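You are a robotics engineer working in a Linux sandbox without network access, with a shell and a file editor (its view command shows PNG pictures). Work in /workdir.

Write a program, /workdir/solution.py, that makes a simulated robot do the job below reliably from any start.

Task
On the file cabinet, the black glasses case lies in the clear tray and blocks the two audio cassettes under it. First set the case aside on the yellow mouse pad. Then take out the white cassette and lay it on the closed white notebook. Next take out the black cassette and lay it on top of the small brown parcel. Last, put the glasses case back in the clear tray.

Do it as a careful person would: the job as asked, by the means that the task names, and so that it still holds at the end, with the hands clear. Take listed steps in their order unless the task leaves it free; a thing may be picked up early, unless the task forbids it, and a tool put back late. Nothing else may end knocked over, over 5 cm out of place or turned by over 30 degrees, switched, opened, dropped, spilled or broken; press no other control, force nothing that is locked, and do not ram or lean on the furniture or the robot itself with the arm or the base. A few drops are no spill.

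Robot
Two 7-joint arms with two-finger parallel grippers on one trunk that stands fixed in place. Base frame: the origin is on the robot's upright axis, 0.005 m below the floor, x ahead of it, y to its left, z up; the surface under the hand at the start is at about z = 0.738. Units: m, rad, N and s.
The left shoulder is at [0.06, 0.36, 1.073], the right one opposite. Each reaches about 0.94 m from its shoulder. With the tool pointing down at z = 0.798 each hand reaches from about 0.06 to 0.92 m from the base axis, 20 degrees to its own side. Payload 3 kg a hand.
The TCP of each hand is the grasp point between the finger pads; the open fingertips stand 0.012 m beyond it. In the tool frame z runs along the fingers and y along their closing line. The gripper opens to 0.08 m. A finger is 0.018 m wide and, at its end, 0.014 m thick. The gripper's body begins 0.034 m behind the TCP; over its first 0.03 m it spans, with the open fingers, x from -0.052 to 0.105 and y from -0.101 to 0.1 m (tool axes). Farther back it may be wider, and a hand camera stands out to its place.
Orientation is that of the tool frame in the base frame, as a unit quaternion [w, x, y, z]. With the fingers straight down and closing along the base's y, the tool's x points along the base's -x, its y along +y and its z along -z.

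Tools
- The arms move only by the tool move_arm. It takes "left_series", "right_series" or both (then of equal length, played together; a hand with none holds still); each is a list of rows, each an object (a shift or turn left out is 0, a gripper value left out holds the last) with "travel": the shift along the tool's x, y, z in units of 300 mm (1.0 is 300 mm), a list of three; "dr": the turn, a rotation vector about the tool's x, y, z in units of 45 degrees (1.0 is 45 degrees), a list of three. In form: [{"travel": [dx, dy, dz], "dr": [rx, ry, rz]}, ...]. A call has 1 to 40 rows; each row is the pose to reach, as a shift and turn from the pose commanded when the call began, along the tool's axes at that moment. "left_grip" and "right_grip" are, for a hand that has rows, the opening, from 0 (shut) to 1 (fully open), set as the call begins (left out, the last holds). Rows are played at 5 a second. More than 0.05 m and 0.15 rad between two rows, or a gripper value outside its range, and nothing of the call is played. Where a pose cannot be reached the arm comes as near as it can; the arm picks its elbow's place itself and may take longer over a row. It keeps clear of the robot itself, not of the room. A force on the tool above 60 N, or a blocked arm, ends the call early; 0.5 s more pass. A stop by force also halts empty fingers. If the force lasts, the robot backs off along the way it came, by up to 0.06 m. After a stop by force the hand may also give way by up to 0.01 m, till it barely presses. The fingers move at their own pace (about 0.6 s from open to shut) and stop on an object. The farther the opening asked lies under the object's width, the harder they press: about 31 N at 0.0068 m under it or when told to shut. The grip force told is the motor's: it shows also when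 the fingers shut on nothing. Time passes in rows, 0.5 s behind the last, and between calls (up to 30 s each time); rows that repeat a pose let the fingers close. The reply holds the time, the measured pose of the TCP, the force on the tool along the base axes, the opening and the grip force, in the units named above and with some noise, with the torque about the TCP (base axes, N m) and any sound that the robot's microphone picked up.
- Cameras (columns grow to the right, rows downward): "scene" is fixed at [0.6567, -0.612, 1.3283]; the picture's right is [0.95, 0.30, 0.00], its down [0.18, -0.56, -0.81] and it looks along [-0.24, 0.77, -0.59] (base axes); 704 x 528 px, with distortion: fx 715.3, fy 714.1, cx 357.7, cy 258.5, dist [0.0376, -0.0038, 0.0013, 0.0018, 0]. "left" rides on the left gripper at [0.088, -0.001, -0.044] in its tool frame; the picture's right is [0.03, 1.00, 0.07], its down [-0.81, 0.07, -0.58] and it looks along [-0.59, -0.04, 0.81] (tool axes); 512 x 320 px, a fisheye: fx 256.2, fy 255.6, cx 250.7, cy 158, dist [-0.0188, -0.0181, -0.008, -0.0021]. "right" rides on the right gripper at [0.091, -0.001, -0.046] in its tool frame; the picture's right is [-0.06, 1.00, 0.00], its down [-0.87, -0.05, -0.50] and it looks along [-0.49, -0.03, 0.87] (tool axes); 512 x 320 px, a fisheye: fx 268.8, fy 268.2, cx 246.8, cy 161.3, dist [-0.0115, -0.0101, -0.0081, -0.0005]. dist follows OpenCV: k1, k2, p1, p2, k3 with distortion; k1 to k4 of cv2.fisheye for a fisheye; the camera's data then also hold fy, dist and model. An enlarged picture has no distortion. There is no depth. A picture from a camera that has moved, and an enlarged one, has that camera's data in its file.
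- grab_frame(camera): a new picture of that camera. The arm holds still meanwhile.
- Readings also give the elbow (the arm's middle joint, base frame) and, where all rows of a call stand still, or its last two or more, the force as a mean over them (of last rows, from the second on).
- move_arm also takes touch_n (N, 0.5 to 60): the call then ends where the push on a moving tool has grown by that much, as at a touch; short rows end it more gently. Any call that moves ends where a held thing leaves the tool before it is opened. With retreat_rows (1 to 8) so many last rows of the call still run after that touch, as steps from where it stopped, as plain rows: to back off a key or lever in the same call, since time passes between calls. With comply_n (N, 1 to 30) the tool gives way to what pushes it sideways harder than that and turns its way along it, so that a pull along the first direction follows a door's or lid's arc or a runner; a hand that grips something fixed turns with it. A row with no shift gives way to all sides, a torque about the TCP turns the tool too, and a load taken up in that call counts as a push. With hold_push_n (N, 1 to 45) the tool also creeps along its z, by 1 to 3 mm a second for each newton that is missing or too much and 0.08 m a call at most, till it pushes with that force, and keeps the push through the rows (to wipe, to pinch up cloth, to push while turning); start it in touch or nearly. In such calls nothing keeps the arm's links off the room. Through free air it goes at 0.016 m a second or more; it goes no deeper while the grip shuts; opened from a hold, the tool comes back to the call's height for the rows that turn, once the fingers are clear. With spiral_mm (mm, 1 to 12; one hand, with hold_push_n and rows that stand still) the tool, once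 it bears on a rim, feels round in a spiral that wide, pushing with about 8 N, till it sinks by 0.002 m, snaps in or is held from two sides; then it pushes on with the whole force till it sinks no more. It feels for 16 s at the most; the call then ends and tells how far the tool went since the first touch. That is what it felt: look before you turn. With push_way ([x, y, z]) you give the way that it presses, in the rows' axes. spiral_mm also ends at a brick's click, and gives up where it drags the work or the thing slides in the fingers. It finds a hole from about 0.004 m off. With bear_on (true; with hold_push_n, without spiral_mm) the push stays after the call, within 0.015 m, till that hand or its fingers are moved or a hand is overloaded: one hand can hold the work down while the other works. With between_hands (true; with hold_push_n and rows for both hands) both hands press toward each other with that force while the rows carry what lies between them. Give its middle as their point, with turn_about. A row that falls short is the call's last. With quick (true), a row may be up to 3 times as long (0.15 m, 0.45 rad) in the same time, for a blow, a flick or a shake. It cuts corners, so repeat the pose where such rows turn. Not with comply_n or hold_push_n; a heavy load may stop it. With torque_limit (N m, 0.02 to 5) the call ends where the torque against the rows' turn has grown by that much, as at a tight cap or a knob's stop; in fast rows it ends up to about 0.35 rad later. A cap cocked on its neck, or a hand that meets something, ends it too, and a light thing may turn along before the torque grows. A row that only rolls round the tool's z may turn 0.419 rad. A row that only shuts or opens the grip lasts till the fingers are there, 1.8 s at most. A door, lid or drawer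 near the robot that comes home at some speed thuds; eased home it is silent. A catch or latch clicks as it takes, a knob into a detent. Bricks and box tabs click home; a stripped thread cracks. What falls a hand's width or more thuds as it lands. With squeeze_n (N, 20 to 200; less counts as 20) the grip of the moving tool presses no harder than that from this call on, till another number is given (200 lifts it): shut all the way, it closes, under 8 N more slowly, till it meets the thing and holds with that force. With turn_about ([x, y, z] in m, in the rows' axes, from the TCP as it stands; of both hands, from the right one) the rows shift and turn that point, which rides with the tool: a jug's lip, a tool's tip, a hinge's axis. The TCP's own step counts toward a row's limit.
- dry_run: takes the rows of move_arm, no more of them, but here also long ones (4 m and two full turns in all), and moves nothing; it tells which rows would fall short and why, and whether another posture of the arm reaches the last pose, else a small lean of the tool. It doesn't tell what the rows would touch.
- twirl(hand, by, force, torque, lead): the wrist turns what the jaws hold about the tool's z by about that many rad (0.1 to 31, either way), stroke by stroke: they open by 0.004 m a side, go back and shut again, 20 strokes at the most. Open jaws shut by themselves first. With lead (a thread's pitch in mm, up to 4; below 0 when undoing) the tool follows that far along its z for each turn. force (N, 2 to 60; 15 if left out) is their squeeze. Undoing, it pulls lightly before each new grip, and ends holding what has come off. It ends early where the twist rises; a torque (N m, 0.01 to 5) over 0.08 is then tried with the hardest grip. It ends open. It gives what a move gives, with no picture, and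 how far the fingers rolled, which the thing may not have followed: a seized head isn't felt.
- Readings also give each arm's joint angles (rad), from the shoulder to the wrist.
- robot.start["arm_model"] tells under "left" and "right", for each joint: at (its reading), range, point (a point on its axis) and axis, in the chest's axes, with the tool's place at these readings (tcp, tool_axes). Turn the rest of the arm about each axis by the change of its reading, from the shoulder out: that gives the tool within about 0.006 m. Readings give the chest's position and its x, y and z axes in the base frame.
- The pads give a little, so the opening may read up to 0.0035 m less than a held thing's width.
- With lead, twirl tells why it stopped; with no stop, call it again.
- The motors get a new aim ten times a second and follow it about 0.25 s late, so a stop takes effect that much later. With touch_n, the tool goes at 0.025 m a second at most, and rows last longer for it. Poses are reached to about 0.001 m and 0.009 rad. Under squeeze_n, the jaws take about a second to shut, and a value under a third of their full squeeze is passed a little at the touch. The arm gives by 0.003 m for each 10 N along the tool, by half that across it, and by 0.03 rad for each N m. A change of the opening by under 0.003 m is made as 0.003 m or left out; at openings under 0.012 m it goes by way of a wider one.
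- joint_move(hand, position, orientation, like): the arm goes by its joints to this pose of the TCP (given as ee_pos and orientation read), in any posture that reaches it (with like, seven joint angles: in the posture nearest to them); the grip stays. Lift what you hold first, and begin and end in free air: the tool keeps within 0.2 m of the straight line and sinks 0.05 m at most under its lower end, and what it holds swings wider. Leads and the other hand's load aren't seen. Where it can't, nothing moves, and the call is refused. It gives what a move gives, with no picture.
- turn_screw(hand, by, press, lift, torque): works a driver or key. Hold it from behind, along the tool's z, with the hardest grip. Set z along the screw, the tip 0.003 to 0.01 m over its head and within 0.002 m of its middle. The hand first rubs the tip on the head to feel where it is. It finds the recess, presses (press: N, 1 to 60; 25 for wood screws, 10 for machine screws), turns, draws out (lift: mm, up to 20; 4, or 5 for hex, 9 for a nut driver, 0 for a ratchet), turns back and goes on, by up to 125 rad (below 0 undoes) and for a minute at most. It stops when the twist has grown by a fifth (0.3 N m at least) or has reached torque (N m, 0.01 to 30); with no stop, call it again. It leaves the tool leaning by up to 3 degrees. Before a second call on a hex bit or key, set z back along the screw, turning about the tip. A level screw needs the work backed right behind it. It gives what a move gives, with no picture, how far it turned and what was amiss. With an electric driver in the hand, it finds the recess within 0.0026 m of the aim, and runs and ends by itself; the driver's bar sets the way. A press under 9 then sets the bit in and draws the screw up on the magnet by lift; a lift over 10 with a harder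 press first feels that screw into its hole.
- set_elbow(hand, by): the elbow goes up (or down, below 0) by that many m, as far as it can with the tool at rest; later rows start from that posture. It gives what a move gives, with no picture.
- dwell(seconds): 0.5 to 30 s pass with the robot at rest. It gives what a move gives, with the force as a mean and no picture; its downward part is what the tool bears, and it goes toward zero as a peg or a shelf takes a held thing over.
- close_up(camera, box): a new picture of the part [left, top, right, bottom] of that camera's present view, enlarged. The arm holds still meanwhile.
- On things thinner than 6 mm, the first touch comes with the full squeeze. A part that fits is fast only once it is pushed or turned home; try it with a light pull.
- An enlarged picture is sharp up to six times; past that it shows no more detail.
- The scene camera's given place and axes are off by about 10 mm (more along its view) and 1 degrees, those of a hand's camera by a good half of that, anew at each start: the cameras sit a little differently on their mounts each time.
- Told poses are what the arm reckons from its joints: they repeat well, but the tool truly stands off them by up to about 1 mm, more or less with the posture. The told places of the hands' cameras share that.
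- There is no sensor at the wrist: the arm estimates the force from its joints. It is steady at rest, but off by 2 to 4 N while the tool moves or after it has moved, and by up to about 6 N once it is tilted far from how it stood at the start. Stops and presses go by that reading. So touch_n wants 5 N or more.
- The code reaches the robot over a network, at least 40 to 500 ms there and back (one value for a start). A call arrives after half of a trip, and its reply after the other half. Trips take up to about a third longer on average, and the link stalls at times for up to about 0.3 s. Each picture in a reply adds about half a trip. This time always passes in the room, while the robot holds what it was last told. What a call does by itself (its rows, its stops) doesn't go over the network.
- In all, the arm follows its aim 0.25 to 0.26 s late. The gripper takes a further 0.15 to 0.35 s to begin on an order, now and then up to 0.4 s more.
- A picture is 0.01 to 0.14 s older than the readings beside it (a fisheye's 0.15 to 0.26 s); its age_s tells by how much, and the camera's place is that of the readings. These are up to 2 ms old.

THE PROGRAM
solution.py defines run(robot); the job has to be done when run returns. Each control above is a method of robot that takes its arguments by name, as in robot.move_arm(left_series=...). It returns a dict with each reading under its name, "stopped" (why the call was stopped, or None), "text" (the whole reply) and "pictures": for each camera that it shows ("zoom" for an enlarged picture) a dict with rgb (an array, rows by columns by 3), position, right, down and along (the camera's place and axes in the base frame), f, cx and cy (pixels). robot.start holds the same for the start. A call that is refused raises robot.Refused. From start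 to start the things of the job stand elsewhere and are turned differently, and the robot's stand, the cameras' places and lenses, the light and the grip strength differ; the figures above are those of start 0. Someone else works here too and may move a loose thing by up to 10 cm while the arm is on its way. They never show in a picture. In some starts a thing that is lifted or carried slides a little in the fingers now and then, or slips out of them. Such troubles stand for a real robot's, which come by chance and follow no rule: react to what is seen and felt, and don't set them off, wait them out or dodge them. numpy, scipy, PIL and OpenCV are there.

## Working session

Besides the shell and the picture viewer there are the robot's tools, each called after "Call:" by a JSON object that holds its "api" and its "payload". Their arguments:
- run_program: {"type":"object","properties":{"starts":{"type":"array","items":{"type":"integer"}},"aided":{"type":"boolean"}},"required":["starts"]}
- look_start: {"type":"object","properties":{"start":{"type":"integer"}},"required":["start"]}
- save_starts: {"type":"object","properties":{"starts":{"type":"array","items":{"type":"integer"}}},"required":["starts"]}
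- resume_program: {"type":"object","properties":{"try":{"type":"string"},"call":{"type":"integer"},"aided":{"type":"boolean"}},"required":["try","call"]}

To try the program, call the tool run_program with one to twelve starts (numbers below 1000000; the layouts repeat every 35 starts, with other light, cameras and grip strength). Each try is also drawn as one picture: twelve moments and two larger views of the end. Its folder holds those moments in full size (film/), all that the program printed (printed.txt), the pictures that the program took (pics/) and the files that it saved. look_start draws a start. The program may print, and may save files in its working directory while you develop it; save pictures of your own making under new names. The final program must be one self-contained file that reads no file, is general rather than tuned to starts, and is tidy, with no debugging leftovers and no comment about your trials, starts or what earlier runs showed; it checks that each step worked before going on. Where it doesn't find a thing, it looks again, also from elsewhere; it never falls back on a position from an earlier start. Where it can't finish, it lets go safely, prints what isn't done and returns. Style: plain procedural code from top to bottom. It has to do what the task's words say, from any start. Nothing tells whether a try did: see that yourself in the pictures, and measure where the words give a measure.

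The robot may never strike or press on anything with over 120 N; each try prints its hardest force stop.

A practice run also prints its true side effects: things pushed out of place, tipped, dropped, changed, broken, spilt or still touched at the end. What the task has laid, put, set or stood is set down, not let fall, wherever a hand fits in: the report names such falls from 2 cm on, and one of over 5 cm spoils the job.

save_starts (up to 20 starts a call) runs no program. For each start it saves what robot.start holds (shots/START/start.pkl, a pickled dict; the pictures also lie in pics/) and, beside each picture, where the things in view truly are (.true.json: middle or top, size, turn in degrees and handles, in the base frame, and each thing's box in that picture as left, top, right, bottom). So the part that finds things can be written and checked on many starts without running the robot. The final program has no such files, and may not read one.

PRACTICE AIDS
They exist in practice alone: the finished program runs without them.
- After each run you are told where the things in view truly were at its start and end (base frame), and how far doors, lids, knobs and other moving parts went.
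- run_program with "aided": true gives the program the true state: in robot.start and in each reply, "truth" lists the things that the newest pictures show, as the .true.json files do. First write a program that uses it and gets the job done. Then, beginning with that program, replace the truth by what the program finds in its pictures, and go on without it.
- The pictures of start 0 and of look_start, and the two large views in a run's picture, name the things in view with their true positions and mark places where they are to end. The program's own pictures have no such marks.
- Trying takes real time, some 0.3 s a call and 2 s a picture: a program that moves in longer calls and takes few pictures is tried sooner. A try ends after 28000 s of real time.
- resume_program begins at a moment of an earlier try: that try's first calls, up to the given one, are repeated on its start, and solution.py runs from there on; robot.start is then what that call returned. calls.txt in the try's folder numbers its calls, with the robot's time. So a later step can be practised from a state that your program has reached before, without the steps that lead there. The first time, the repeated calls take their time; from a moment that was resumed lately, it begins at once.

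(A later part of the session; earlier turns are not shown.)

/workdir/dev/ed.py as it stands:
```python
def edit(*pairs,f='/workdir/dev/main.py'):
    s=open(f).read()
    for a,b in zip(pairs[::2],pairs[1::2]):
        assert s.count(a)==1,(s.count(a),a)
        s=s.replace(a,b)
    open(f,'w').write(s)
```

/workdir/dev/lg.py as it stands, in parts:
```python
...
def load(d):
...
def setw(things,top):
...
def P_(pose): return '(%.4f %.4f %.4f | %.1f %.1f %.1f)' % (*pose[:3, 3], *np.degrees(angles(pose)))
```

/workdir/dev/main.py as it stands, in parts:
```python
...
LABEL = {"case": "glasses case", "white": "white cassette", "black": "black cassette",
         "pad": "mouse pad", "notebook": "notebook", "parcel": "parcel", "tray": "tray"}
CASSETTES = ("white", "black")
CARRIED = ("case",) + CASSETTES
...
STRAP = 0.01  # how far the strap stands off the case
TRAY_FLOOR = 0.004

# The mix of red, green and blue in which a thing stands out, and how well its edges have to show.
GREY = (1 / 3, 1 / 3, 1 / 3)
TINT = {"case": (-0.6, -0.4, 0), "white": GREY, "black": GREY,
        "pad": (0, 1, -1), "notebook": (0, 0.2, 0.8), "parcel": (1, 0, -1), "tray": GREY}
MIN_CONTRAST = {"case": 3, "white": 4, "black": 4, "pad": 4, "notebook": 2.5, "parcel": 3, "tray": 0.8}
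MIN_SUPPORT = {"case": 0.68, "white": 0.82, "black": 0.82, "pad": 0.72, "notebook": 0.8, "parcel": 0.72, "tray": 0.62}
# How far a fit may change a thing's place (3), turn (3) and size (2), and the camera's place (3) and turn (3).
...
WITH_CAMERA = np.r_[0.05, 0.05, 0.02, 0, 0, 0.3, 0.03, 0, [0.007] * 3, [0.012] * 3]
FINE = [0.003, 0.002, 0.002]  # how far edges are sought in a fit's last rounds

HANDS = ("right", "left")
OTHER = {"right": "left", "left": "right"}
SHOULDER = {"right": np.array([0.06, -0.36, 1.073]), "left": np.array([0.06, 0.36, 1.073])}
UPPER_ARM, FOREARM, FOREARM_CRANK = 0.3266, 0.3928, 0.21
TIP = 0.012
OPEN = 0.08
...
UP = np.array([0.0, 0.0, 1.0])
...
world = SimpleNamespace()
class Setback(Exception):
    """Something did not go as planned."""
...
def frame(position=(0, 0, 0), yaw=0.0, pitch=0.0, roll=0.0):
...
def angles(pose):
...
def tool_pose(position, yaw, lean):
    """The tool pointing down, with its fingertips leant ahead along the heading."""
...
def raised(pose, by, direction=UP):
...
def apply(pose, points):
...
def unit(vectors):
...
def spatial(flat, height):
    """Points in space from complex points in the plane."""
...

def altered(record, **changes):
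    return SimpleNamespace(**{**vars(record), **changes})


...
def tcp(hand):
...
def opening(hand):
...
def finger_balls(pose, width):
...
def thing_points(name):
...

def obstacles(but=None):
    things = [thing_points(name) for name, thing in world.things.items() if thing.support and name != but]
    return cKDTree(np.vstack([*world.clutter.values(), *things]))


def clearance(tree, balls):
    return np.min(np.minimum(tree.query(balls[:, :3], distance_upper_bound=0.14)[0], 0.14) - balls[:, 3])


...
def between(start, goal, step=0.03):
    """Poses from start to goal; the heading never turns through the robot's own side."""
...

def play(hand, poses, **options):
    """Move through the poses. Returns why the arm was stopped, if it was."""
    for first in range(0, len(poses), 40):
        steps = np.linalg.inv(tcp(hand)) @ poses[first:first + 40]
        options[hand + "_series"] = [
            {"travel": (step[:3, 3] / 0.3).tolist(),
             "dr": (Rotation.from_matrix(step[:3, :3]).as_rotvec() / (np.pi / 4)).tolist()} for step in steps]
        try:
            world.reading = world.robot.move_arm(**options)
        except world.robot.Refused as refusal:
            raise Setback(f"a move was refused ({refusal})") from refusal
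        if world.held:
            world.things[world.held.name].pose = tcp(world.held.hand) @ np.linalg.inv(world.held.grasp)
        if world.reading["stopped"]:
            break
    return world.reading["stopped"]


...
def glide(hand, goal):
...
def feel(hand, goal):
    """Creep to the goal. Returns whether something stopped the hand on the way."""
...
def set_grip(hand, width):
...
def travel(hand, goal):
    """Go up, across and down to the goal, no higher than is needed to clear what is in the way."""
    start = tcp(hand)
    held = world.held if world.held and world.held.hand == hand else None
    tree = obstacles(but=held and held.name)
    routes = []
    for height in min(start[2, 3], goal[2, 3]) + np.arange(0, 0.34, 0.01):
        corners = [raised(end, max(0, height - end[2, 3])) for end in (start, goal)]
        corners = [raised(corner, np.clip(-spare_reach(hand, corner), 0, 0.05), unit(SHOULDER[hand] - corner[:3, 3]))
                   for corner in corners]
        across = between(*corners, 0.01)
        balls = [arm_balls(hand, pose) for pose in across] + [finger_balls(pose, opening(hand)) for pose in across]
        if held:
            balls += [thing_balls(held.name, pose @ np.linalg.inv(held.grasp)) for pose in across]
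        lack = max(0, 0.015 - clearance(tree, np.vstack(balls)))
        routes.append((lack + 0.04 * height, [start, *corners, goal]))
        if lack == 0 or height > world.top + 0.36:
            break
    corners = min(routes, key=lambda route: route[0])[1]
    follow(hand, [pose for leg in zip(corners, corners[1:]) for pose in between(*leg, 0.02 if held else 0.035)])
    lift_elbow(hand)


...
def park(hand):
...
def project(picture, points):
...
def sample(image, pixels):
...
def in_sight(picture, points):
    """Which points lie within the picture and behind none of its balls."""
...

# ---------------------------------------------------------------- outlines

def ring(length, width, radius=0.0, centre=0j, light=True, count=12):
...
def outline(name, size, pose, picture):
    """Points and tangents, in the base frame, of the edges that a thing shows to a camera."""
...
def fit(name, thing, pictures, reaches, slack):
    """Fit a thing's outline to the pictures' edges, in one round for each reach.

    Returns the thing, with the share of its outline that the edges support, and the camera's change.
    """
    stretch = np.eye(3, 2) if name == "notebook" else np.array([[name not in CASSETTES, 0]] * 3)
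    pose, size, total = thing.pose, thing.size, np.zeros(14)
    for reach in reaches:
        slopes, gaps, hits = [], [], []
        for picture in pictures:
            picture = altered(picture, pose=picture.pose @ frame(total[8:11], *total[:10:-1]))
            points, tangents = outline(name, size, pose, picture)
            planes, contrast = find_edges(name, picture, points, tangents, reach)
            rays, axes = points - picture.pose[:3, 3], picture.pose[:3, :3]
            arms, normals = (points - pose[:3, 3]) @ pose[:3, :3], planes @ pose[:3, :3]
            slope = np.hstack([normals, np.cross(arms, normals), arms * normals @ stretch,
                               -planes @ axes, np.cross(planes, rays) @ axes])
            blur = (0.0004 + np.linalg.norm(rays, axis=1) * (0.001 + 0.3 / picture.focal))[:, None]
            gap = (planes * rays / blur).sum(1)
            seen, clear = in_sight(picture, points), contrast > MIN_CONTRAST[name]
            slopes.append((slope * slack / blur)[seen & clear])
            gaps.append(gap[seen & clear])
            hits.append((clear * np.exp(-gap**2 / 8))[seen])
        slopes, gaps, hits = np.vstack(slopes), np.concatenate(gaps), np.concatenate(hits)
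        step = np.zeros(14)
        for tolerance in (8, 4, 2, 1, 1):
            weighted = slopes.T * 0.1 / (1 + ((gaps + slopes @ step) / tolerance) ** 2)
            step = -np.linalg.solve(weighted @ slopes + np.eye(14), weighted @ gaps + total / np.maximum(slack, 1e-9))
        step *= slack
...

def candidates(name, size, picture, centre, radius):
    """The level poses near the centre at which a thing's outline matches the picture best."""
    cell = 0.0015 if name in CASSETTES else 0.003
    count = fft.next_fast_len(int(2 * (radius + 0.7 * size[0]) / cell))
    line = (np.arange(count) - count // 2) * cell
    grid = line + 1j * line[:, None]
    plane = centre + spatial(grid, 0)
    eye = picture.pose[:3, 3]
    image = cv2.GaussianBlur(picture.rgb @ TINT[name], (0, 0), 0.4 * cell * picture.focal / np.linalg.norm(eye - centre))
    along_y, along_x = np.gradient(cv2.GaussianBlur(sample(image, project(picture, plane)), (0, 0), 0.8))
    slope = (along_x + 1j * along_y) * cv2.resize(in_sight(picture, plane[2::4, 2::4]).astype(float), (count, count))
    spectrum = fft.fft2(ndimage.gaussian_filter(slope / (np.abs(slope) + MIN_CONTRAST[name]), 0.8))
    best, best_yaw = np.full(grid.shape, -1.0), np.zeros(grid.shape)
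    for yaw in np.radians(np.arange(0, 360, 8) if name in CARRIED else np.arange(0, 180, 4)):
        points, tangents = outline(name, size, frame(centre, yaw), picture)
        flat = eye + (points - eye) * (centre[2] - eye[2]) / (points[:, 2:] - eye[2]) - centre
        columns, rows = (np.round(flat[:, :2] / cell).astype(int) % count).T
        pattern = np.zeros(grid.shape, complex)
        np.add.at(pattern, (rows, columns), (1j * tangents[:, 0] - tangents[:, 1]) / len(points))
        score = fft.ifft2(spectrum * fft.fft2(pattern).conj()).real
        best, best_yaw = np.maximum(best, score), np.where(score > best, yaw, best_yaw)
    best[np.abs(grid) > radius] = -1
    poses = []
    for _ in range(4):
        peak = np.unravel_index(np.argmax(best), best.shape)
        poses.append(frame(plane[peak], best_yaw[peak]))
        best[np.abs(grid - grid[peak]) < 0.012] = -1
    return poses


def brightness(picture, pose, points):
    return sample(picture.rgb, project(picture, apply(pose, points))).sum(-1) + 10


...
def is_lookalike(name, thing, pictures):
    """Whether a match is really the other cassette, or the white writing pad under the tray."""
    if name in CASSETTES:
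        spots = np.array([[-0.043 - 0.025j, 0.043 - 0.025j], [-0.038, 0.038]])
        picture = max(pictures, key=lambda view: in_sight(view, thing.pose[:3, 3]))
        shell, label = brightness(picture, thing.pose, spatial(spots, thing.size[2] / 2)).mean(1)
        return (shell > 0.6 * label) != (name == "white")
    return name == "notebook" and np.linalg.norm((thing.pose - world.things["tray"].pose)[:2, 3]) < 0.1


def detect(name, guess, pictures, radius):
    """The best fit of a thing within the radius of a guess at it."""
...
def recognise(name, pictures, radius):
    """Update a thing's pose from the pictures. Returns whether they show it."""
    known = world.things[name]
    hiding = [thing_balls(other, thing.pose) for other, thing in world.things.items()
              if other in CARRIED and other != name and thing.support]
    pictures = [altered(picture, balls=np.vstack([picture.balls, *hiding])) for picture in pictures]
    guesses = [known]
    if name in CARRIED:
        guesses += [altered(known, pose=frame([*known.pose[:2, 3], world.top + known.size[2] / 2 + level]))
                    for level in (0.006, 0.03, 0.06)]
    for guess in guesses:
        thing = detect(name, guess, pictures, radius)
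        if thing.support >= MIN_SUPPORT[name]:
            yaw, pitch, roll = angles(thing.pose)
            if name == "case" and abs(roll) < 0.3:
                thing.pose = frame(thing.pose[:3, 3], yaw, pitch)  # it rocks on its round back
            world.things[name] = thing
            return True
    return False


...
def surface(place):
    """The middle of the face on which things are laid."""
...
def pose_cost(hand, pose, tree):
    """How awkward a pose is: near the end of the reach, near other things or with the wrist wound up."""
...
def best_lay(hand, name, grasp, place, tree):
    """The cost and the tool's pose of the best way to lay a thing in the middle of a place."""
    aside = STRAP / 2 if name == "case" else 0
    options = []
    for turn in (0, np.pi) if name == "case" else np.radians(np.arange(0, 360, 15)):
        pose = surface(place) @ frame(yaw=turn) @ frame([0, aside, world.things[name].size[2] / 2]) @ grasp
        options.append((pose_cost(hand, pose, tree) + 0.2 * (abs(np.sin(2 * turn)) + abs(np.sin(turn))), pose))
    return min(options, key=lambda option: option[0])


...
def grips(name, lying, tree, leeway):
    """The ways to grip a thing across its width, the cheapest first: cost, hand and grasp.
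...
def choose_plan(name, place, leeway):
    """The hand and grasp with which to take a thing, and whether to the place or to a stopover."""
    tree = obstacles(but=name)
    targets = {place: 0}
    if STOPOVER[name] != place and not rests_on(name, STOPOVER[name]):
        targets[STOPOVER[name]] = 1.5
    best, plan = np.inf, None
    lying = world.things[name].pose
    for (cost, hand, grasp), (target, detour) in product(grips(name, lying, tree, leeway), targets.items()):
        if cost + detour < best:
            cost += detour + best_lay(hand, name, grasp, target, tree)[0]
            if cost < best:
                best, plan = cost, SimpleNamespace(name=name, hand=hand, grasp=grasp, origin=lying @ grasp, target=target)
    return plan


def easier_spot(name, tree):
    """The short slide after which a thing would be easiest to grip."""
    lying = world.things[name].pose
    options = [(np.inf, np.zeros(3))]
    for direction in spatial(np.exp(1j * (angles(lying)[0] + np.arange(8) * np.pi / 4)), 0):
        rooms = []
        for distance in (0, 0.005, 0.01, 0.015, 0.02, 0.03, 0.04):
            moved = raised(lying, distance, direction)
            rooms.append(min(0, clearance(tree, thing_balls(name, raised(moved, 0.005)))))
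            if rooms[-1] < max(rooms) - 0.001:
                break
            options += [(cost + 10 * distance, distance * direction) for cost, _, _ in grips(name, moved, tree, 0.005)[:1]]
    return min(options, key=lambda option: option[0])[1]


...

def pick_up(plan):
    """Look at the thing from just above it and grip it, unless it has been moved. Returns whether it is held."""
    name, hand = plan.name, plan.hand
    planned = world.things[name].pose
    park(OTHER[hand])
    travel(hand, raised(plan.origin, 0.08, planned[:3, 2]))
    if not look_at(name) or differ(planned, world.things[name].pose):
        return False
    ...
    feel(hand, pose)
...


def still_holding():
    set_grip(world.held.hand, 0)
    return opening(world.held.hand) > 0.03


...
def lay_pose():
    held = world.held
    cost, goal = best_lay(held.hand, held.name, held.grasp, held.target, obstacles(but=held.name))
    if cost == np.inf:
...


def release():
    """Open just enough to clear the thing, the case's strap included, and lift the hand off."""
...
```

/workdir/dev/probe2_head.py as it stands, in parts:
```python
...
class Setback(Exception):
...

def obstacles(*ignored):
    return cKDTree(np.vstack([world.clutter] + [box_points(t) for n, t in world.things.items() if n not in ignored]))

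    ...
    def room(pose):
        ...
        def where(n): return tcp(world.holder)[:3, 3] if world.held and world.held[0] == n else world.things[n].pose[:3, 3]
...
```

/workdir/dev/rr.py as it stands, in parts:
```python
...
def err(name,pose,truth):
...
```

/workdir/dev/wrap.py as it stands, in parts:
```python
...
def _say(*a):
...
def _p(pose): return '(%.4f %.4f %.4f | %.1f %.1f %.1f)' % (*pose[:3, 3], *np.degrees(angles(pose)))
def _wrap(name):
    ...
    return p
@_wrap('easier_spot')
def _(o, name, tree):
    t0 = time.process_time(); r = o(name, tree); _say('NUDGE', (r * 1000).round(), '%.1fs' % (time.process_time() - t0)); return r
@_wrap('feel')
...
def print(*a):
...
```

View /workdir/tmp/b.png

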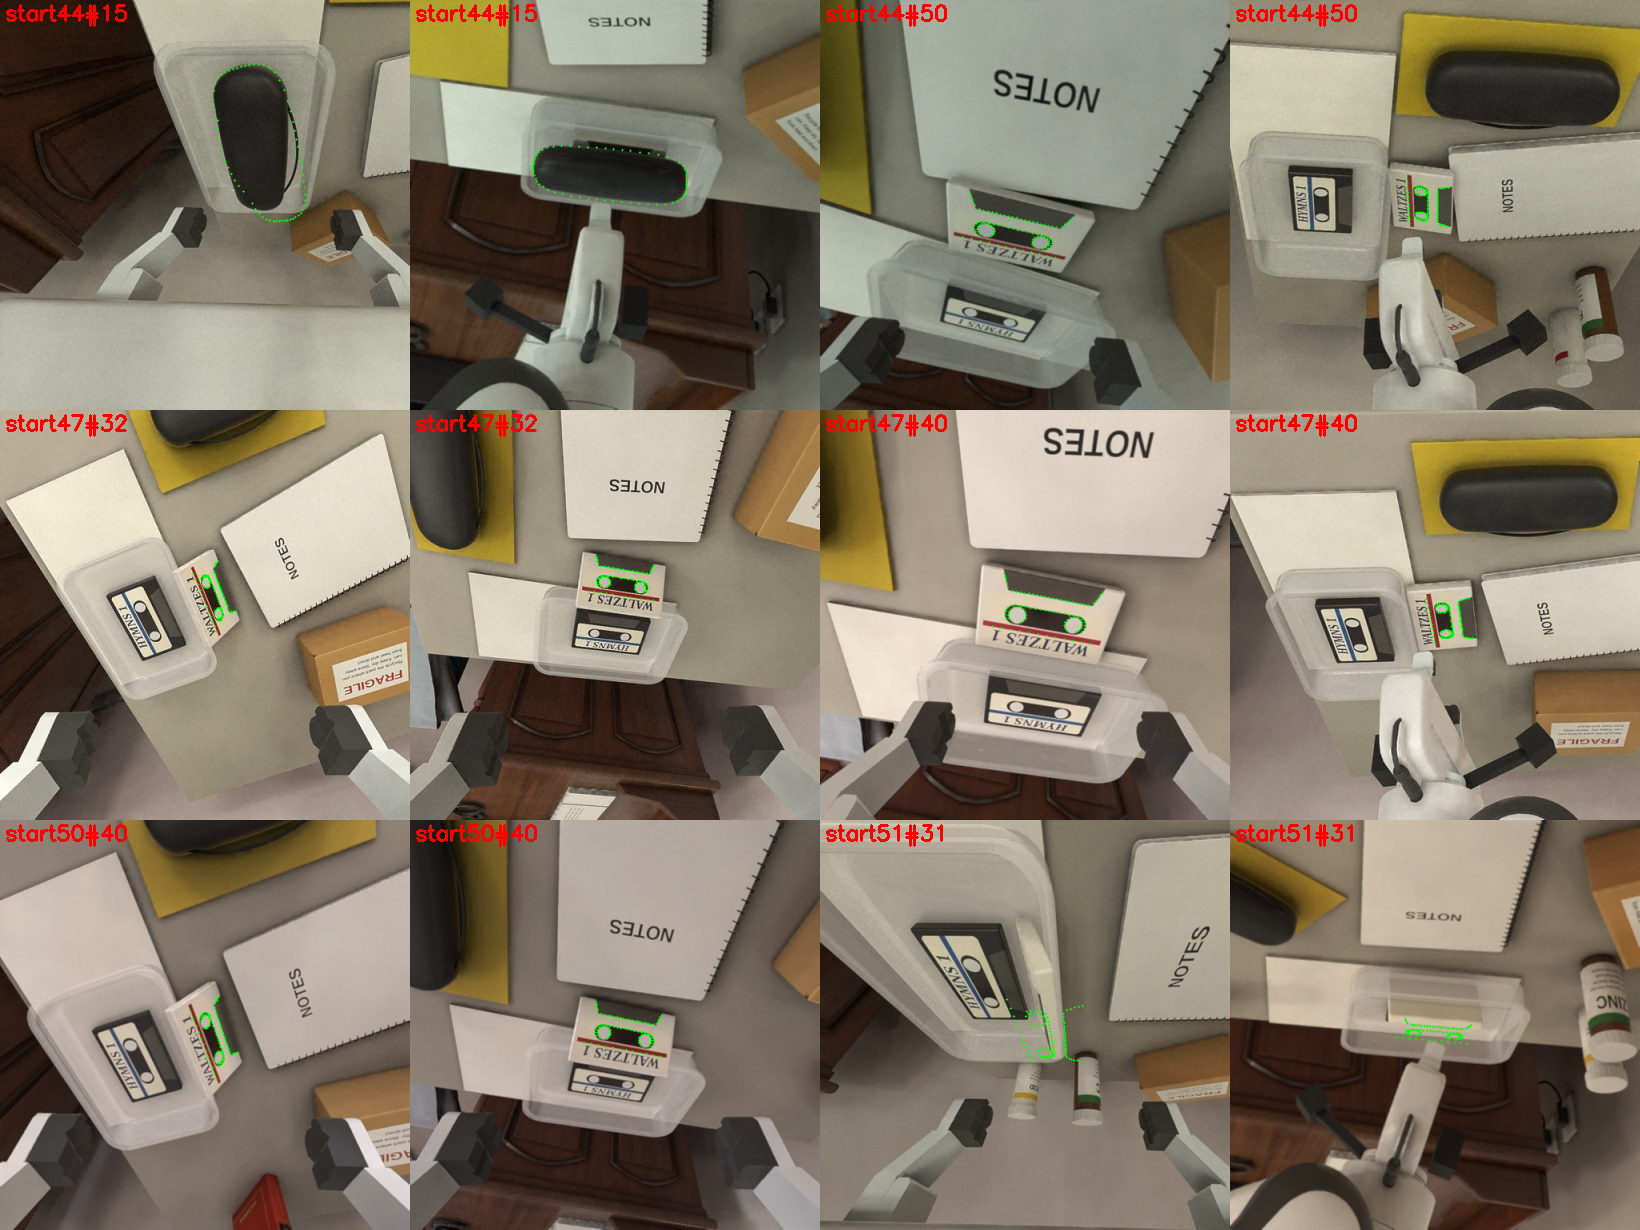

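```bash
cd /workdir/dev; cp main.py main_v2.py; python - <<'E'
from ed import edit
s=open('main.py').read()
a=s.index('def candidates('); b=s.index('def brightness(')
s=s[:a]+'''def candidates(name, guess, picture, radius):
    """The poses, in the plane of a guess and near it, at which a thing's outline matches the picture best."""
    cell = 0.0015 if name in CASSETTES else 0.003
    count = fft.next_fast_len(int(2 * (radius + 0.7 * guess.size[0]) / cell))
    line = (np.arange(count) - count // 2) * cell
    grid = line + 1j * line[:, None]
    plane = apply(guess.pose, spatial(grid, 0))
    view = altered(picture, pose=np.linalg.inv(guess.pose) @ picture.pose)
    eye = view.pose[:3, 3]
    image = cv2.GaussianBlur(picture.rgb @ TINT[name], (0, 0), 0.4 * cell * picture.focal / np.linalg.norm(eye))
    along_y, along_x = np.gradient(cv2.GaussianBlur(sample(image, project(picture, plane)), (0, 0), 0.8))
    slope = (along_x + 1j * along_y) * cv2.resize(in_sight(picture, plane[2::4, 2::4]).astype(float), (count, count))
    spectrum = fft.fft2(ndimage.gaussian_filter(slope / (np.abs(slope) + MIN_CONTRAST[name]), 0.8))
    best, best_yaw = np.full(grid.shape, -1.0), np.zeros(grid.shape)
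    for yaw in np.radians(np.arange(0, 360, 8) if name in CARRIED else np.arange(0, 180, 4)):
        points, tangents = outline(name, guess.size, frame(yaw=yaw), view)
        flat = eye + (points - eye) * eye[2] / (eye[2] - points[:, 2:])
        columns, rows = (np.round(flat[:, :2] / cell).astype(int) % count).T
        pattern = np.zeros(grid.shape, complex)
        np.add.at(pattern, (rows, columns), (1j * tangents[:, 0] - tangents[:, 1]) / len(points))
        score = fft.ifft2(spectrum * fft.fft2(pattern).conj()).real
        best, best_yaw = np.maximum(best, score), np.where(score > best, yaw, best_yaw)
    best[np.abs(grid) > radius] = -1
    poses = []
    for _ in range(4):
        peak = np.unravel_index(np.argmax(best), best.shape)
        poses.append(guess.pose @ frame(spatial(grid[peak], 0), best_yaw[peak]))
        best[np.abs(grid - grid[peak]) < 0.012] = -1
    return poses


'''+s[b:]
a=s.index('def easier_spot('); b=s.index('def pick_up(')
s=s[:a]+'''def intrusion(name, lying, points, margin):
    """How far the points reach into a thing that is wider by the margin, and from which side."""
    length, width, height = world.things[name].size / 2
    local = apply(np.linalg.inv(lying), points)
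    depth = np.min([length, width + margin] - np.abs(local[:, :2]), axis=1)
    depth[np.abs(local[:, 2] - 0.003) > height] = 0
    return max(0, depth.max()), np.sign(local[depth.argmax(), 1])


def way_out(name, tree):
    """The level poses through which to slide a thing so that it can be gripped, or comes to lie flat."""
    thing = world.things[name]
    middle, normal = thing.pose[:3, 3], thing.pose[:3, 2]
    level = frame(middle + np.abs(thing.pose[2, :2]) @ thing.size[:2] / 2 * UP, angles(thing.pose)[0])
    if abs(thing.pose[2, 1]) > ON_EDGE:
        prop = apply(np.linalg.inv(level), tree.data[tree.query_ball_point(level[:3, 3], 0.1)])
        return [level, level @ frame([-0.04 * np.sign(prop[prop[:, 2] > -0.03, 0].sum()), 0, 0])]
    if normal[2] < 0.94:
        return [level, raised(level, 0.035, unit(normal * [1, 1, 0]))]
    notebook = thing_points("notebook")
    slack = intrusion(name, level, tree.data, 0)[0] + 0.002
    shifts = np.outer((0.005, 0.01, 0.015, 0.022, 0.03, 0.045, 0.06, 0.08, 0.1), np.exp(1j * np.arange(12) * np.pi / 6))
    moves = [(10 * abs(shift) + 0.6 * abs(turn), shift, turn)
             for shift, turn in product(np.r_[0, shifts.ravel()], np.linspace(-1.5, 1.5, 7))]
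    best, way = np.inf, []
    for effort, shift, turn in sorted(moves, key=lambda move: move[0]):
        poses = [level @ frame(spatial(share * shift, 0), share * turn) for share in np.linspace(0, 1, 8)]
        if effort >= best or any(intrusion(name, pose, tree.data, 0)[0] > slack for pose in poses[::-1]):
            continue
        push, side = intrusion(name, poses[-1], notebook, FINGER_LANE)
        for cost, _, _ in grips(name, poses[-1], tree, 0.005)[:1] if push < 0.035 else []:
            if effort + cost + 40 * push < best:  # a sidestep makes room for a finger next to the notebook
                sidestep = [poses[-1] @ frame([0, side * FINGER_LANE, 0]), poses[-1]] if push else []
                best, way = effort + cost + 40 * push, poses + sidestep if effort or push else []
    return way


# ---------------------------------------------------------------- handling

def nudge(name):
    """Slide a thing out of a tight spot with the fingertips on its top. Returns whether there was a way."""
    thing, tree = world.things[name], obstacles(name, "notebook")
    way = way_out(name, tree)
    if not way:
        return False
    upper = 1 if abs(thing.pose[2, 1]) > ON_EDGE else 2
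    spot = raised(thing.pose, np.sign(thing.pose[2, upper]) * thing.size[upper] / 2, thing.pose[:3, upper])[:3, 3]
    options = []
    for hand, yaw, lean in product(HANDS, np.radians(np.arange(-120, 121, 15)), LEANS):
        poses = [pose @ np.linalg.inv(way[0]) @ tool_pose(spot + TIP * UP, yaw, lean) for pose in way]
        cost = abs(lean) + 5 * abs(poses[0][:3, 1] @ thing.pose[:3, upper])
        options.append((cost + max(pose_cost(hand, pose, tree) for pose in poses), hand, poses))
    cost, hand, poses = cheapest(options)
    if cost == np.inf:
        return False
    park(OTHER[hand])
    travel(hand, raised(poses[0], 0.05))
    set_grip(hand, 0.024)
    if feel(hand, raised(poses[0], -0.01)):
        sunk = tcp(hand)[2, 3] - poses[0][2, 3]
        play(hand, [raised(pose, sunk) for pose in through(poses, 0.002)], hold_push_n=6)
    glide(hand, raised(tcp(hand), 0.08))
    set_grip(hand, OPEN)
    return True


def tip_over(name, place):
    """Pinch a cassette that stands on its edge, and lean it on its back where there is room. Returns whether it can."""
    thing, tree = world.things[name], obstacles(name)
    if name not in CASSETTES or abs(thing.pose[2, 1]) < ON_EDGE:
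        return False
    side = np.sign(thing.pose[2, 1])
    leaning = frame([0, -side * 0.01, thing.size[1] / 2], roll=side * np.pi / 3)
    options = []
    for hand, turn, lean, shift in product(HANDS, (0, np.pi), LEANS, (-0.038, -0.02, 0, 0.02, 0.038)):
        grasp = frame([shift, side * thing.size[1] / 2, 0], roll=-side * np.pi / 2) @ tool_pose(np.zeros(3), turn, lean)
        pose = thing.pose @ grasp
        cost = pose_cost(hand, pose, tree) if clearance(tree, finger_balls(pose, 0.02)) > -0.003 else np.inf
        for target, yaw in product((place, "tray"), (0, np.pi)):
            goal = surface(target) @ frame(yaw=yaw) @ leaning @ grasp
            options.append((cost + abs(lean) + 10 * abs(shift) + pose_cost(hand, goal, tree), hand, grasp, goal))
    cost, hand, grasp, goal = cheapest(options)
    if cost == np.inf:
        return False
    pose = thing.pose @ grasp
    park(OTHER[hand])
    travel(hand, raised(pose, -0.05, pose[:3, 2]))
    set_grip(hand, 0.028)
    feel(hand, pose)
    set_grip(hand, 0)
    if abs(opening(hand) - thing.size[2]) > 0.004:
        set_grip(hand, 0.028)
        raise Setback(f"the fingers missed the edge of the {LABEL[name]}")
    world.held = SimpleNamespace(name=name, hand=hand, grasp=grasp, origin=pose)
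    travel(hand, raised(goal, 0.04))
    feel(hand, raised(goal, -0.012))
    release()
    set_grip(hand, OPEN)
    return True


'''+s[b:]
s=s.replace('obstacles(but=held and held.name)','obstacles(held and held.name)').replace('obstacles(but=name)','obstacles(name)').replace('obstacles(but=held.name)','obstacles(held.name)')
open('main.py','w').write(s)
edit('''def obstacles(but=None):
    things = [thing_points(name) for name, thing in world.things.items() if thing.support and name != but]''','''def obstacles(*ignored):
    things = [thing_points(name) for name, thing in world.things.items() if thing.support and name not in ignored]''',
'''    return np.min(np.minimum(tree.query(balls[:, :3], distance_upper_bound=0.14)[0], 0.14) - balls[:, 3])''',
'''    nearest = np.minimum(tree.query(balls[:, :3], distance_upper_bound=0.14)[0], balls[:, 2] - world.top)
    return np.min(nearest - balls[:, 3])''',
'''def altered(record''','''def cheapest(options):
    return min(options, key=lambda option: option[0])


def altered(record''',
'''pose))
    return min(options, key=lambda option: option[0])''','''pose))
    return cheapest(options)''',
'''def play(hand''','''def through(corners, step):
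    return [pose for leg in zip(corners, corners[1:]) for pose in between(*leg, step)]


def play(hand''',
'''[pose for leg in zip(corners, corners[1:]) for pose in between(*leg, 0.02 if held else 0.035)]''','''through(corners, 0.02 if held else 0.035)''',
'''LEANS =''','''FINGER_LANE = 0.019
LEANS =''',
'''TRAY_FLOOR = 0.004
''','''TRAY_FLOOR = 0.004
ON_EDGE = np.sin(np.radians(54))
''',
'''    return opening(world.held.hand) > 0.03''','''    return opening(world.held.hand) > 0.006''',
'''# ---------------------------------------------------------------- outlines
''','''def facing(name, pose, picture):
    """How squarely a camera sees a thing's face; the round case shows its outline to all sides."""
    return 1 if name == "case" else unit(picture.pose[:3, 3] - pose[:3, 3]) @ pose[:3, 2]


# ---------------------------------------------------------------- outlines
''',
'''            seen, clear = in_sight(picture, points), contrast > MIN_CONTRAST[name]
''','''            seen = in_sight(picture, points) & (facing(name, pose, picture) > 0.15)
            clear = contrast > MIN_CONTRAST[name]
''',
'''key=lambda view: in_sight(view, thing.pose[:3, 3]))''','''key=lambda view: in_sight(view, thing.pose[:3, 3]) * facing(name, thing.pose, view))''',
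'''    for picture in pictures:
        for pose in [guess.pose] + candidates(name, guess.size, picture, guess.pose[:3, 3], radius):''','''    for picture in (view for view in pictures if facing(name, guess.pose, view) > 0.15):
        for pose in [guess.pose] + candidates(name, guess, picture, radius):''',
'''    guesses = [known]
    if name in CARRIED:
        guesses += [altered(known, pose=frame([*known.pose[:2, 3], world.top + known.size[2] / 2 + level]))
                    for level in (0.006, 0.03, 0.06)]
    for guess in guesses:
        thing = detect(name, guess, pictures, radius)
        if thing.support >= MIN_SUPPORT[name]:
            yaw, pitch, roll = angles(thing.pose)
            if name == "case" and abs(roll) < 0.3:
                thing.pose = frame(thing.pose[:3, 3], yaw, pitch)  # it rocks on its round back
            world.things[name] = thing
            return True
    return False
''','''    thing = detect(name, known, pictures, radius)
    for level, pitch, roll in LIES if name in CARRIED else ():
        if thing.support < MIN_SUPPORT[name] + 0.1:
            pose = frame([*known.pose[:2, 3], world.top + known.size[2] / 2 + level], angles(known.pose)[0], pitch, roll)
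            thing = max(thing, detect(name, altered(known, pose=pose), pictures, radius), key=lambda match: match.support)
    if thing.support < MIN_SUPPORT[name]:
        return False
    yaw, pitch, roll = angles(thing.pose)
    if name == "case" and abs(roll) < 0.3:
        thing.pose = frame(thing.pose[:3, 3], yaw, pitch)  # it rocks on its round back
    world.things[name] = thing
    return True
''',
'''MIN_SUPPORT = {"case": 0.68''','''MIN_SUPPORT = {"case": 0.76''',
'''in a fit's last rounds
''','''in a fit's last rounds
# How a thing may lie after a fall: its height over the cabinet, its pitch and its roll.
LIES = ((0.006, 0, 0), (0.03, 0, 0), (0.06, 0, 0), (0.025, 0, 0.7), (0.025, 0, -0.7),
        (0.03, 0, 1.2), (0.03, 0, -1.2), (0.025, 0.55, 0), (0.025, -0.55, 0))
''')
s=open('wrap.py').read().replace('obstacles(but=','obstacles(')
s=s.replace('''@_wrap('easier_spot')
def _(o, name, tree):
    t0 = time.process_time(); r = o(name, tree); _say('NUDGE', (r * 1000).round(), '%.1fs' % (time.process_time() - t0)); return r''','''@_wrap('way_out')
def _(o, name, tree):
    t0 = time.process_time(); r = o(name, tree); _say('NUDGE', len(r), r and _p(np.linalg.inv(r[0]) @ r[-1]), '%.1fs' % (time.process_time() - t0)); return r
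@_wrap('tip_over')
def _(o, *a):
    r = o(*a)
    if r: _say('NUDGE tipped over')
    return r''')
open('wrap.py','w').write(s)
s=open('drop.py').read().replace('obstacles(but=','obstacles('); open('drop.py','w').write(s)
E
cat > wo.py <<'E'
from rr import *
for a in sys.argv[1:]:
    d,ks=a.split(':'); L,pic=load('/workdir/runs/'+d)
    for k in ks.split(','):
        e=L[int(k)]; t0=time.time()
        if e['kind']=='plan':
            setw(e['things'],e['top']); world.clutter=e['clutter']; world.reading=e['reading']; world.failed_grips=[]; world.held=None; n=e['name']
            p=choose_plan(n,e['place'],0.001); r=way_out(n,obstacles(n,'notebook'))
            print(d,k,n,P_(world.things[n].pose),'plan' if p else 'none',len(r),r and P_(np.linalg.inv(r[0])@r[-1]),r and intrusion(n,r[-1],thing_points('notebook'),FINGER_LANE)[0],'%.1fs'%(time.time()-t0))
        else:
            setw(e['before'],e['top']); ok=recognise(e['name'],[pic(i) for i in e['pics']],e['radius']); t=world.things[e['name']]
            print(d,k,e['name'],ok,'%.2f'%t.support,P_(t.pose),err(e['name'],t.pose,e['truth']),'%.1fs'%(time.time()-t0))
E
python wo.py 016_start44:15,49,53,61 016_start47:31,39 016_start50:31,32,34,38 016_start51:31,32,33,34
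```

```text
016_start44 15 case True 0.96 (0.7465 -0.0254 0.7804 | -137.6 -1.3 0.0) [-1 -2  2 -1] 0.5s
016_start44 49 white (0.6646 0.0530 0.7428 | -131.1 -1.9 -14.2) none 8 (-0.0000 -0.0050 0.0000 | -0.0 0.0 0.0) 0 1.1s
016_start44 53 white (0.6769 0.0429 0.7410 | -130.7 -1.0 -11.0) none 8 (0.0000 -0.0220 0.0000 | 0.0 0.0 0.0) 0 1.8s
016_start44 61 white (0.6769 0.0457 0.7400 | -130.7 -1.2 -10.8) none 8 (-0.0000 -0.0300 0.0000 | 0.0 0.0 0.0) 0 2.7s
016_start47 31 white True 0.99 (0.7218 -0.0047 0.7612 | -129.8 -0.3 44.2) [ 0 -1  0  0] 1.9s
016_start47 39 white (0.7080 -0.0149 0.7419 | -128.5 -0.2 3.3) none 10 (-0.0050 0.0087 0.0000 | 0.0 0.0 0.0) 0.004136946489368312 5.2s
016_start50 31 white True 0.99 (0.6950 -0.1173 0.7663 | -139.6 -0.4 49.9) [ 0  0 -1 -1] 2.0s
016_start50 32 white True 0.99 (0.6946 -0.1173 0.7665 | -139.7 -0.3 50.0) [ 1  0  0 -1] 2.7s
016_start50 34 white True 0.99 (0.6940 -0.1181 0.7656 | -139.4 -0.1 49.5) [ 1 -1 -1  0] 1.3s
016_start50 38 white True 0.99 (0.6952 -0.1170 0.7662 | -139.5 -0.2 49.9) [ 0  0 -1 -1] 2.1s
016_start51 31 white False 0.99 (0.8257 -0.0621 0.8093 | -138.2 0.0 0.0) [ 0 -3 33  0] 3.1s
016_start51 32 white False 0.99 (0.8257 -0.0621 0.8093 | -138.2 0.0 0.0) [ 0 -3 33  0] 2.0s
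016_start51 33 white True 0.99 (0.8276 -0.0630 0.7740 | -138.4 0.1 -69.9) [ 0  2 -2  0] 1.3s
016_start51 34 white False 0.99 (0.8257 -0.0621 0.8093 | -138.2 0.0 0.0) [ 0 -3 33  0] 18.9s
```

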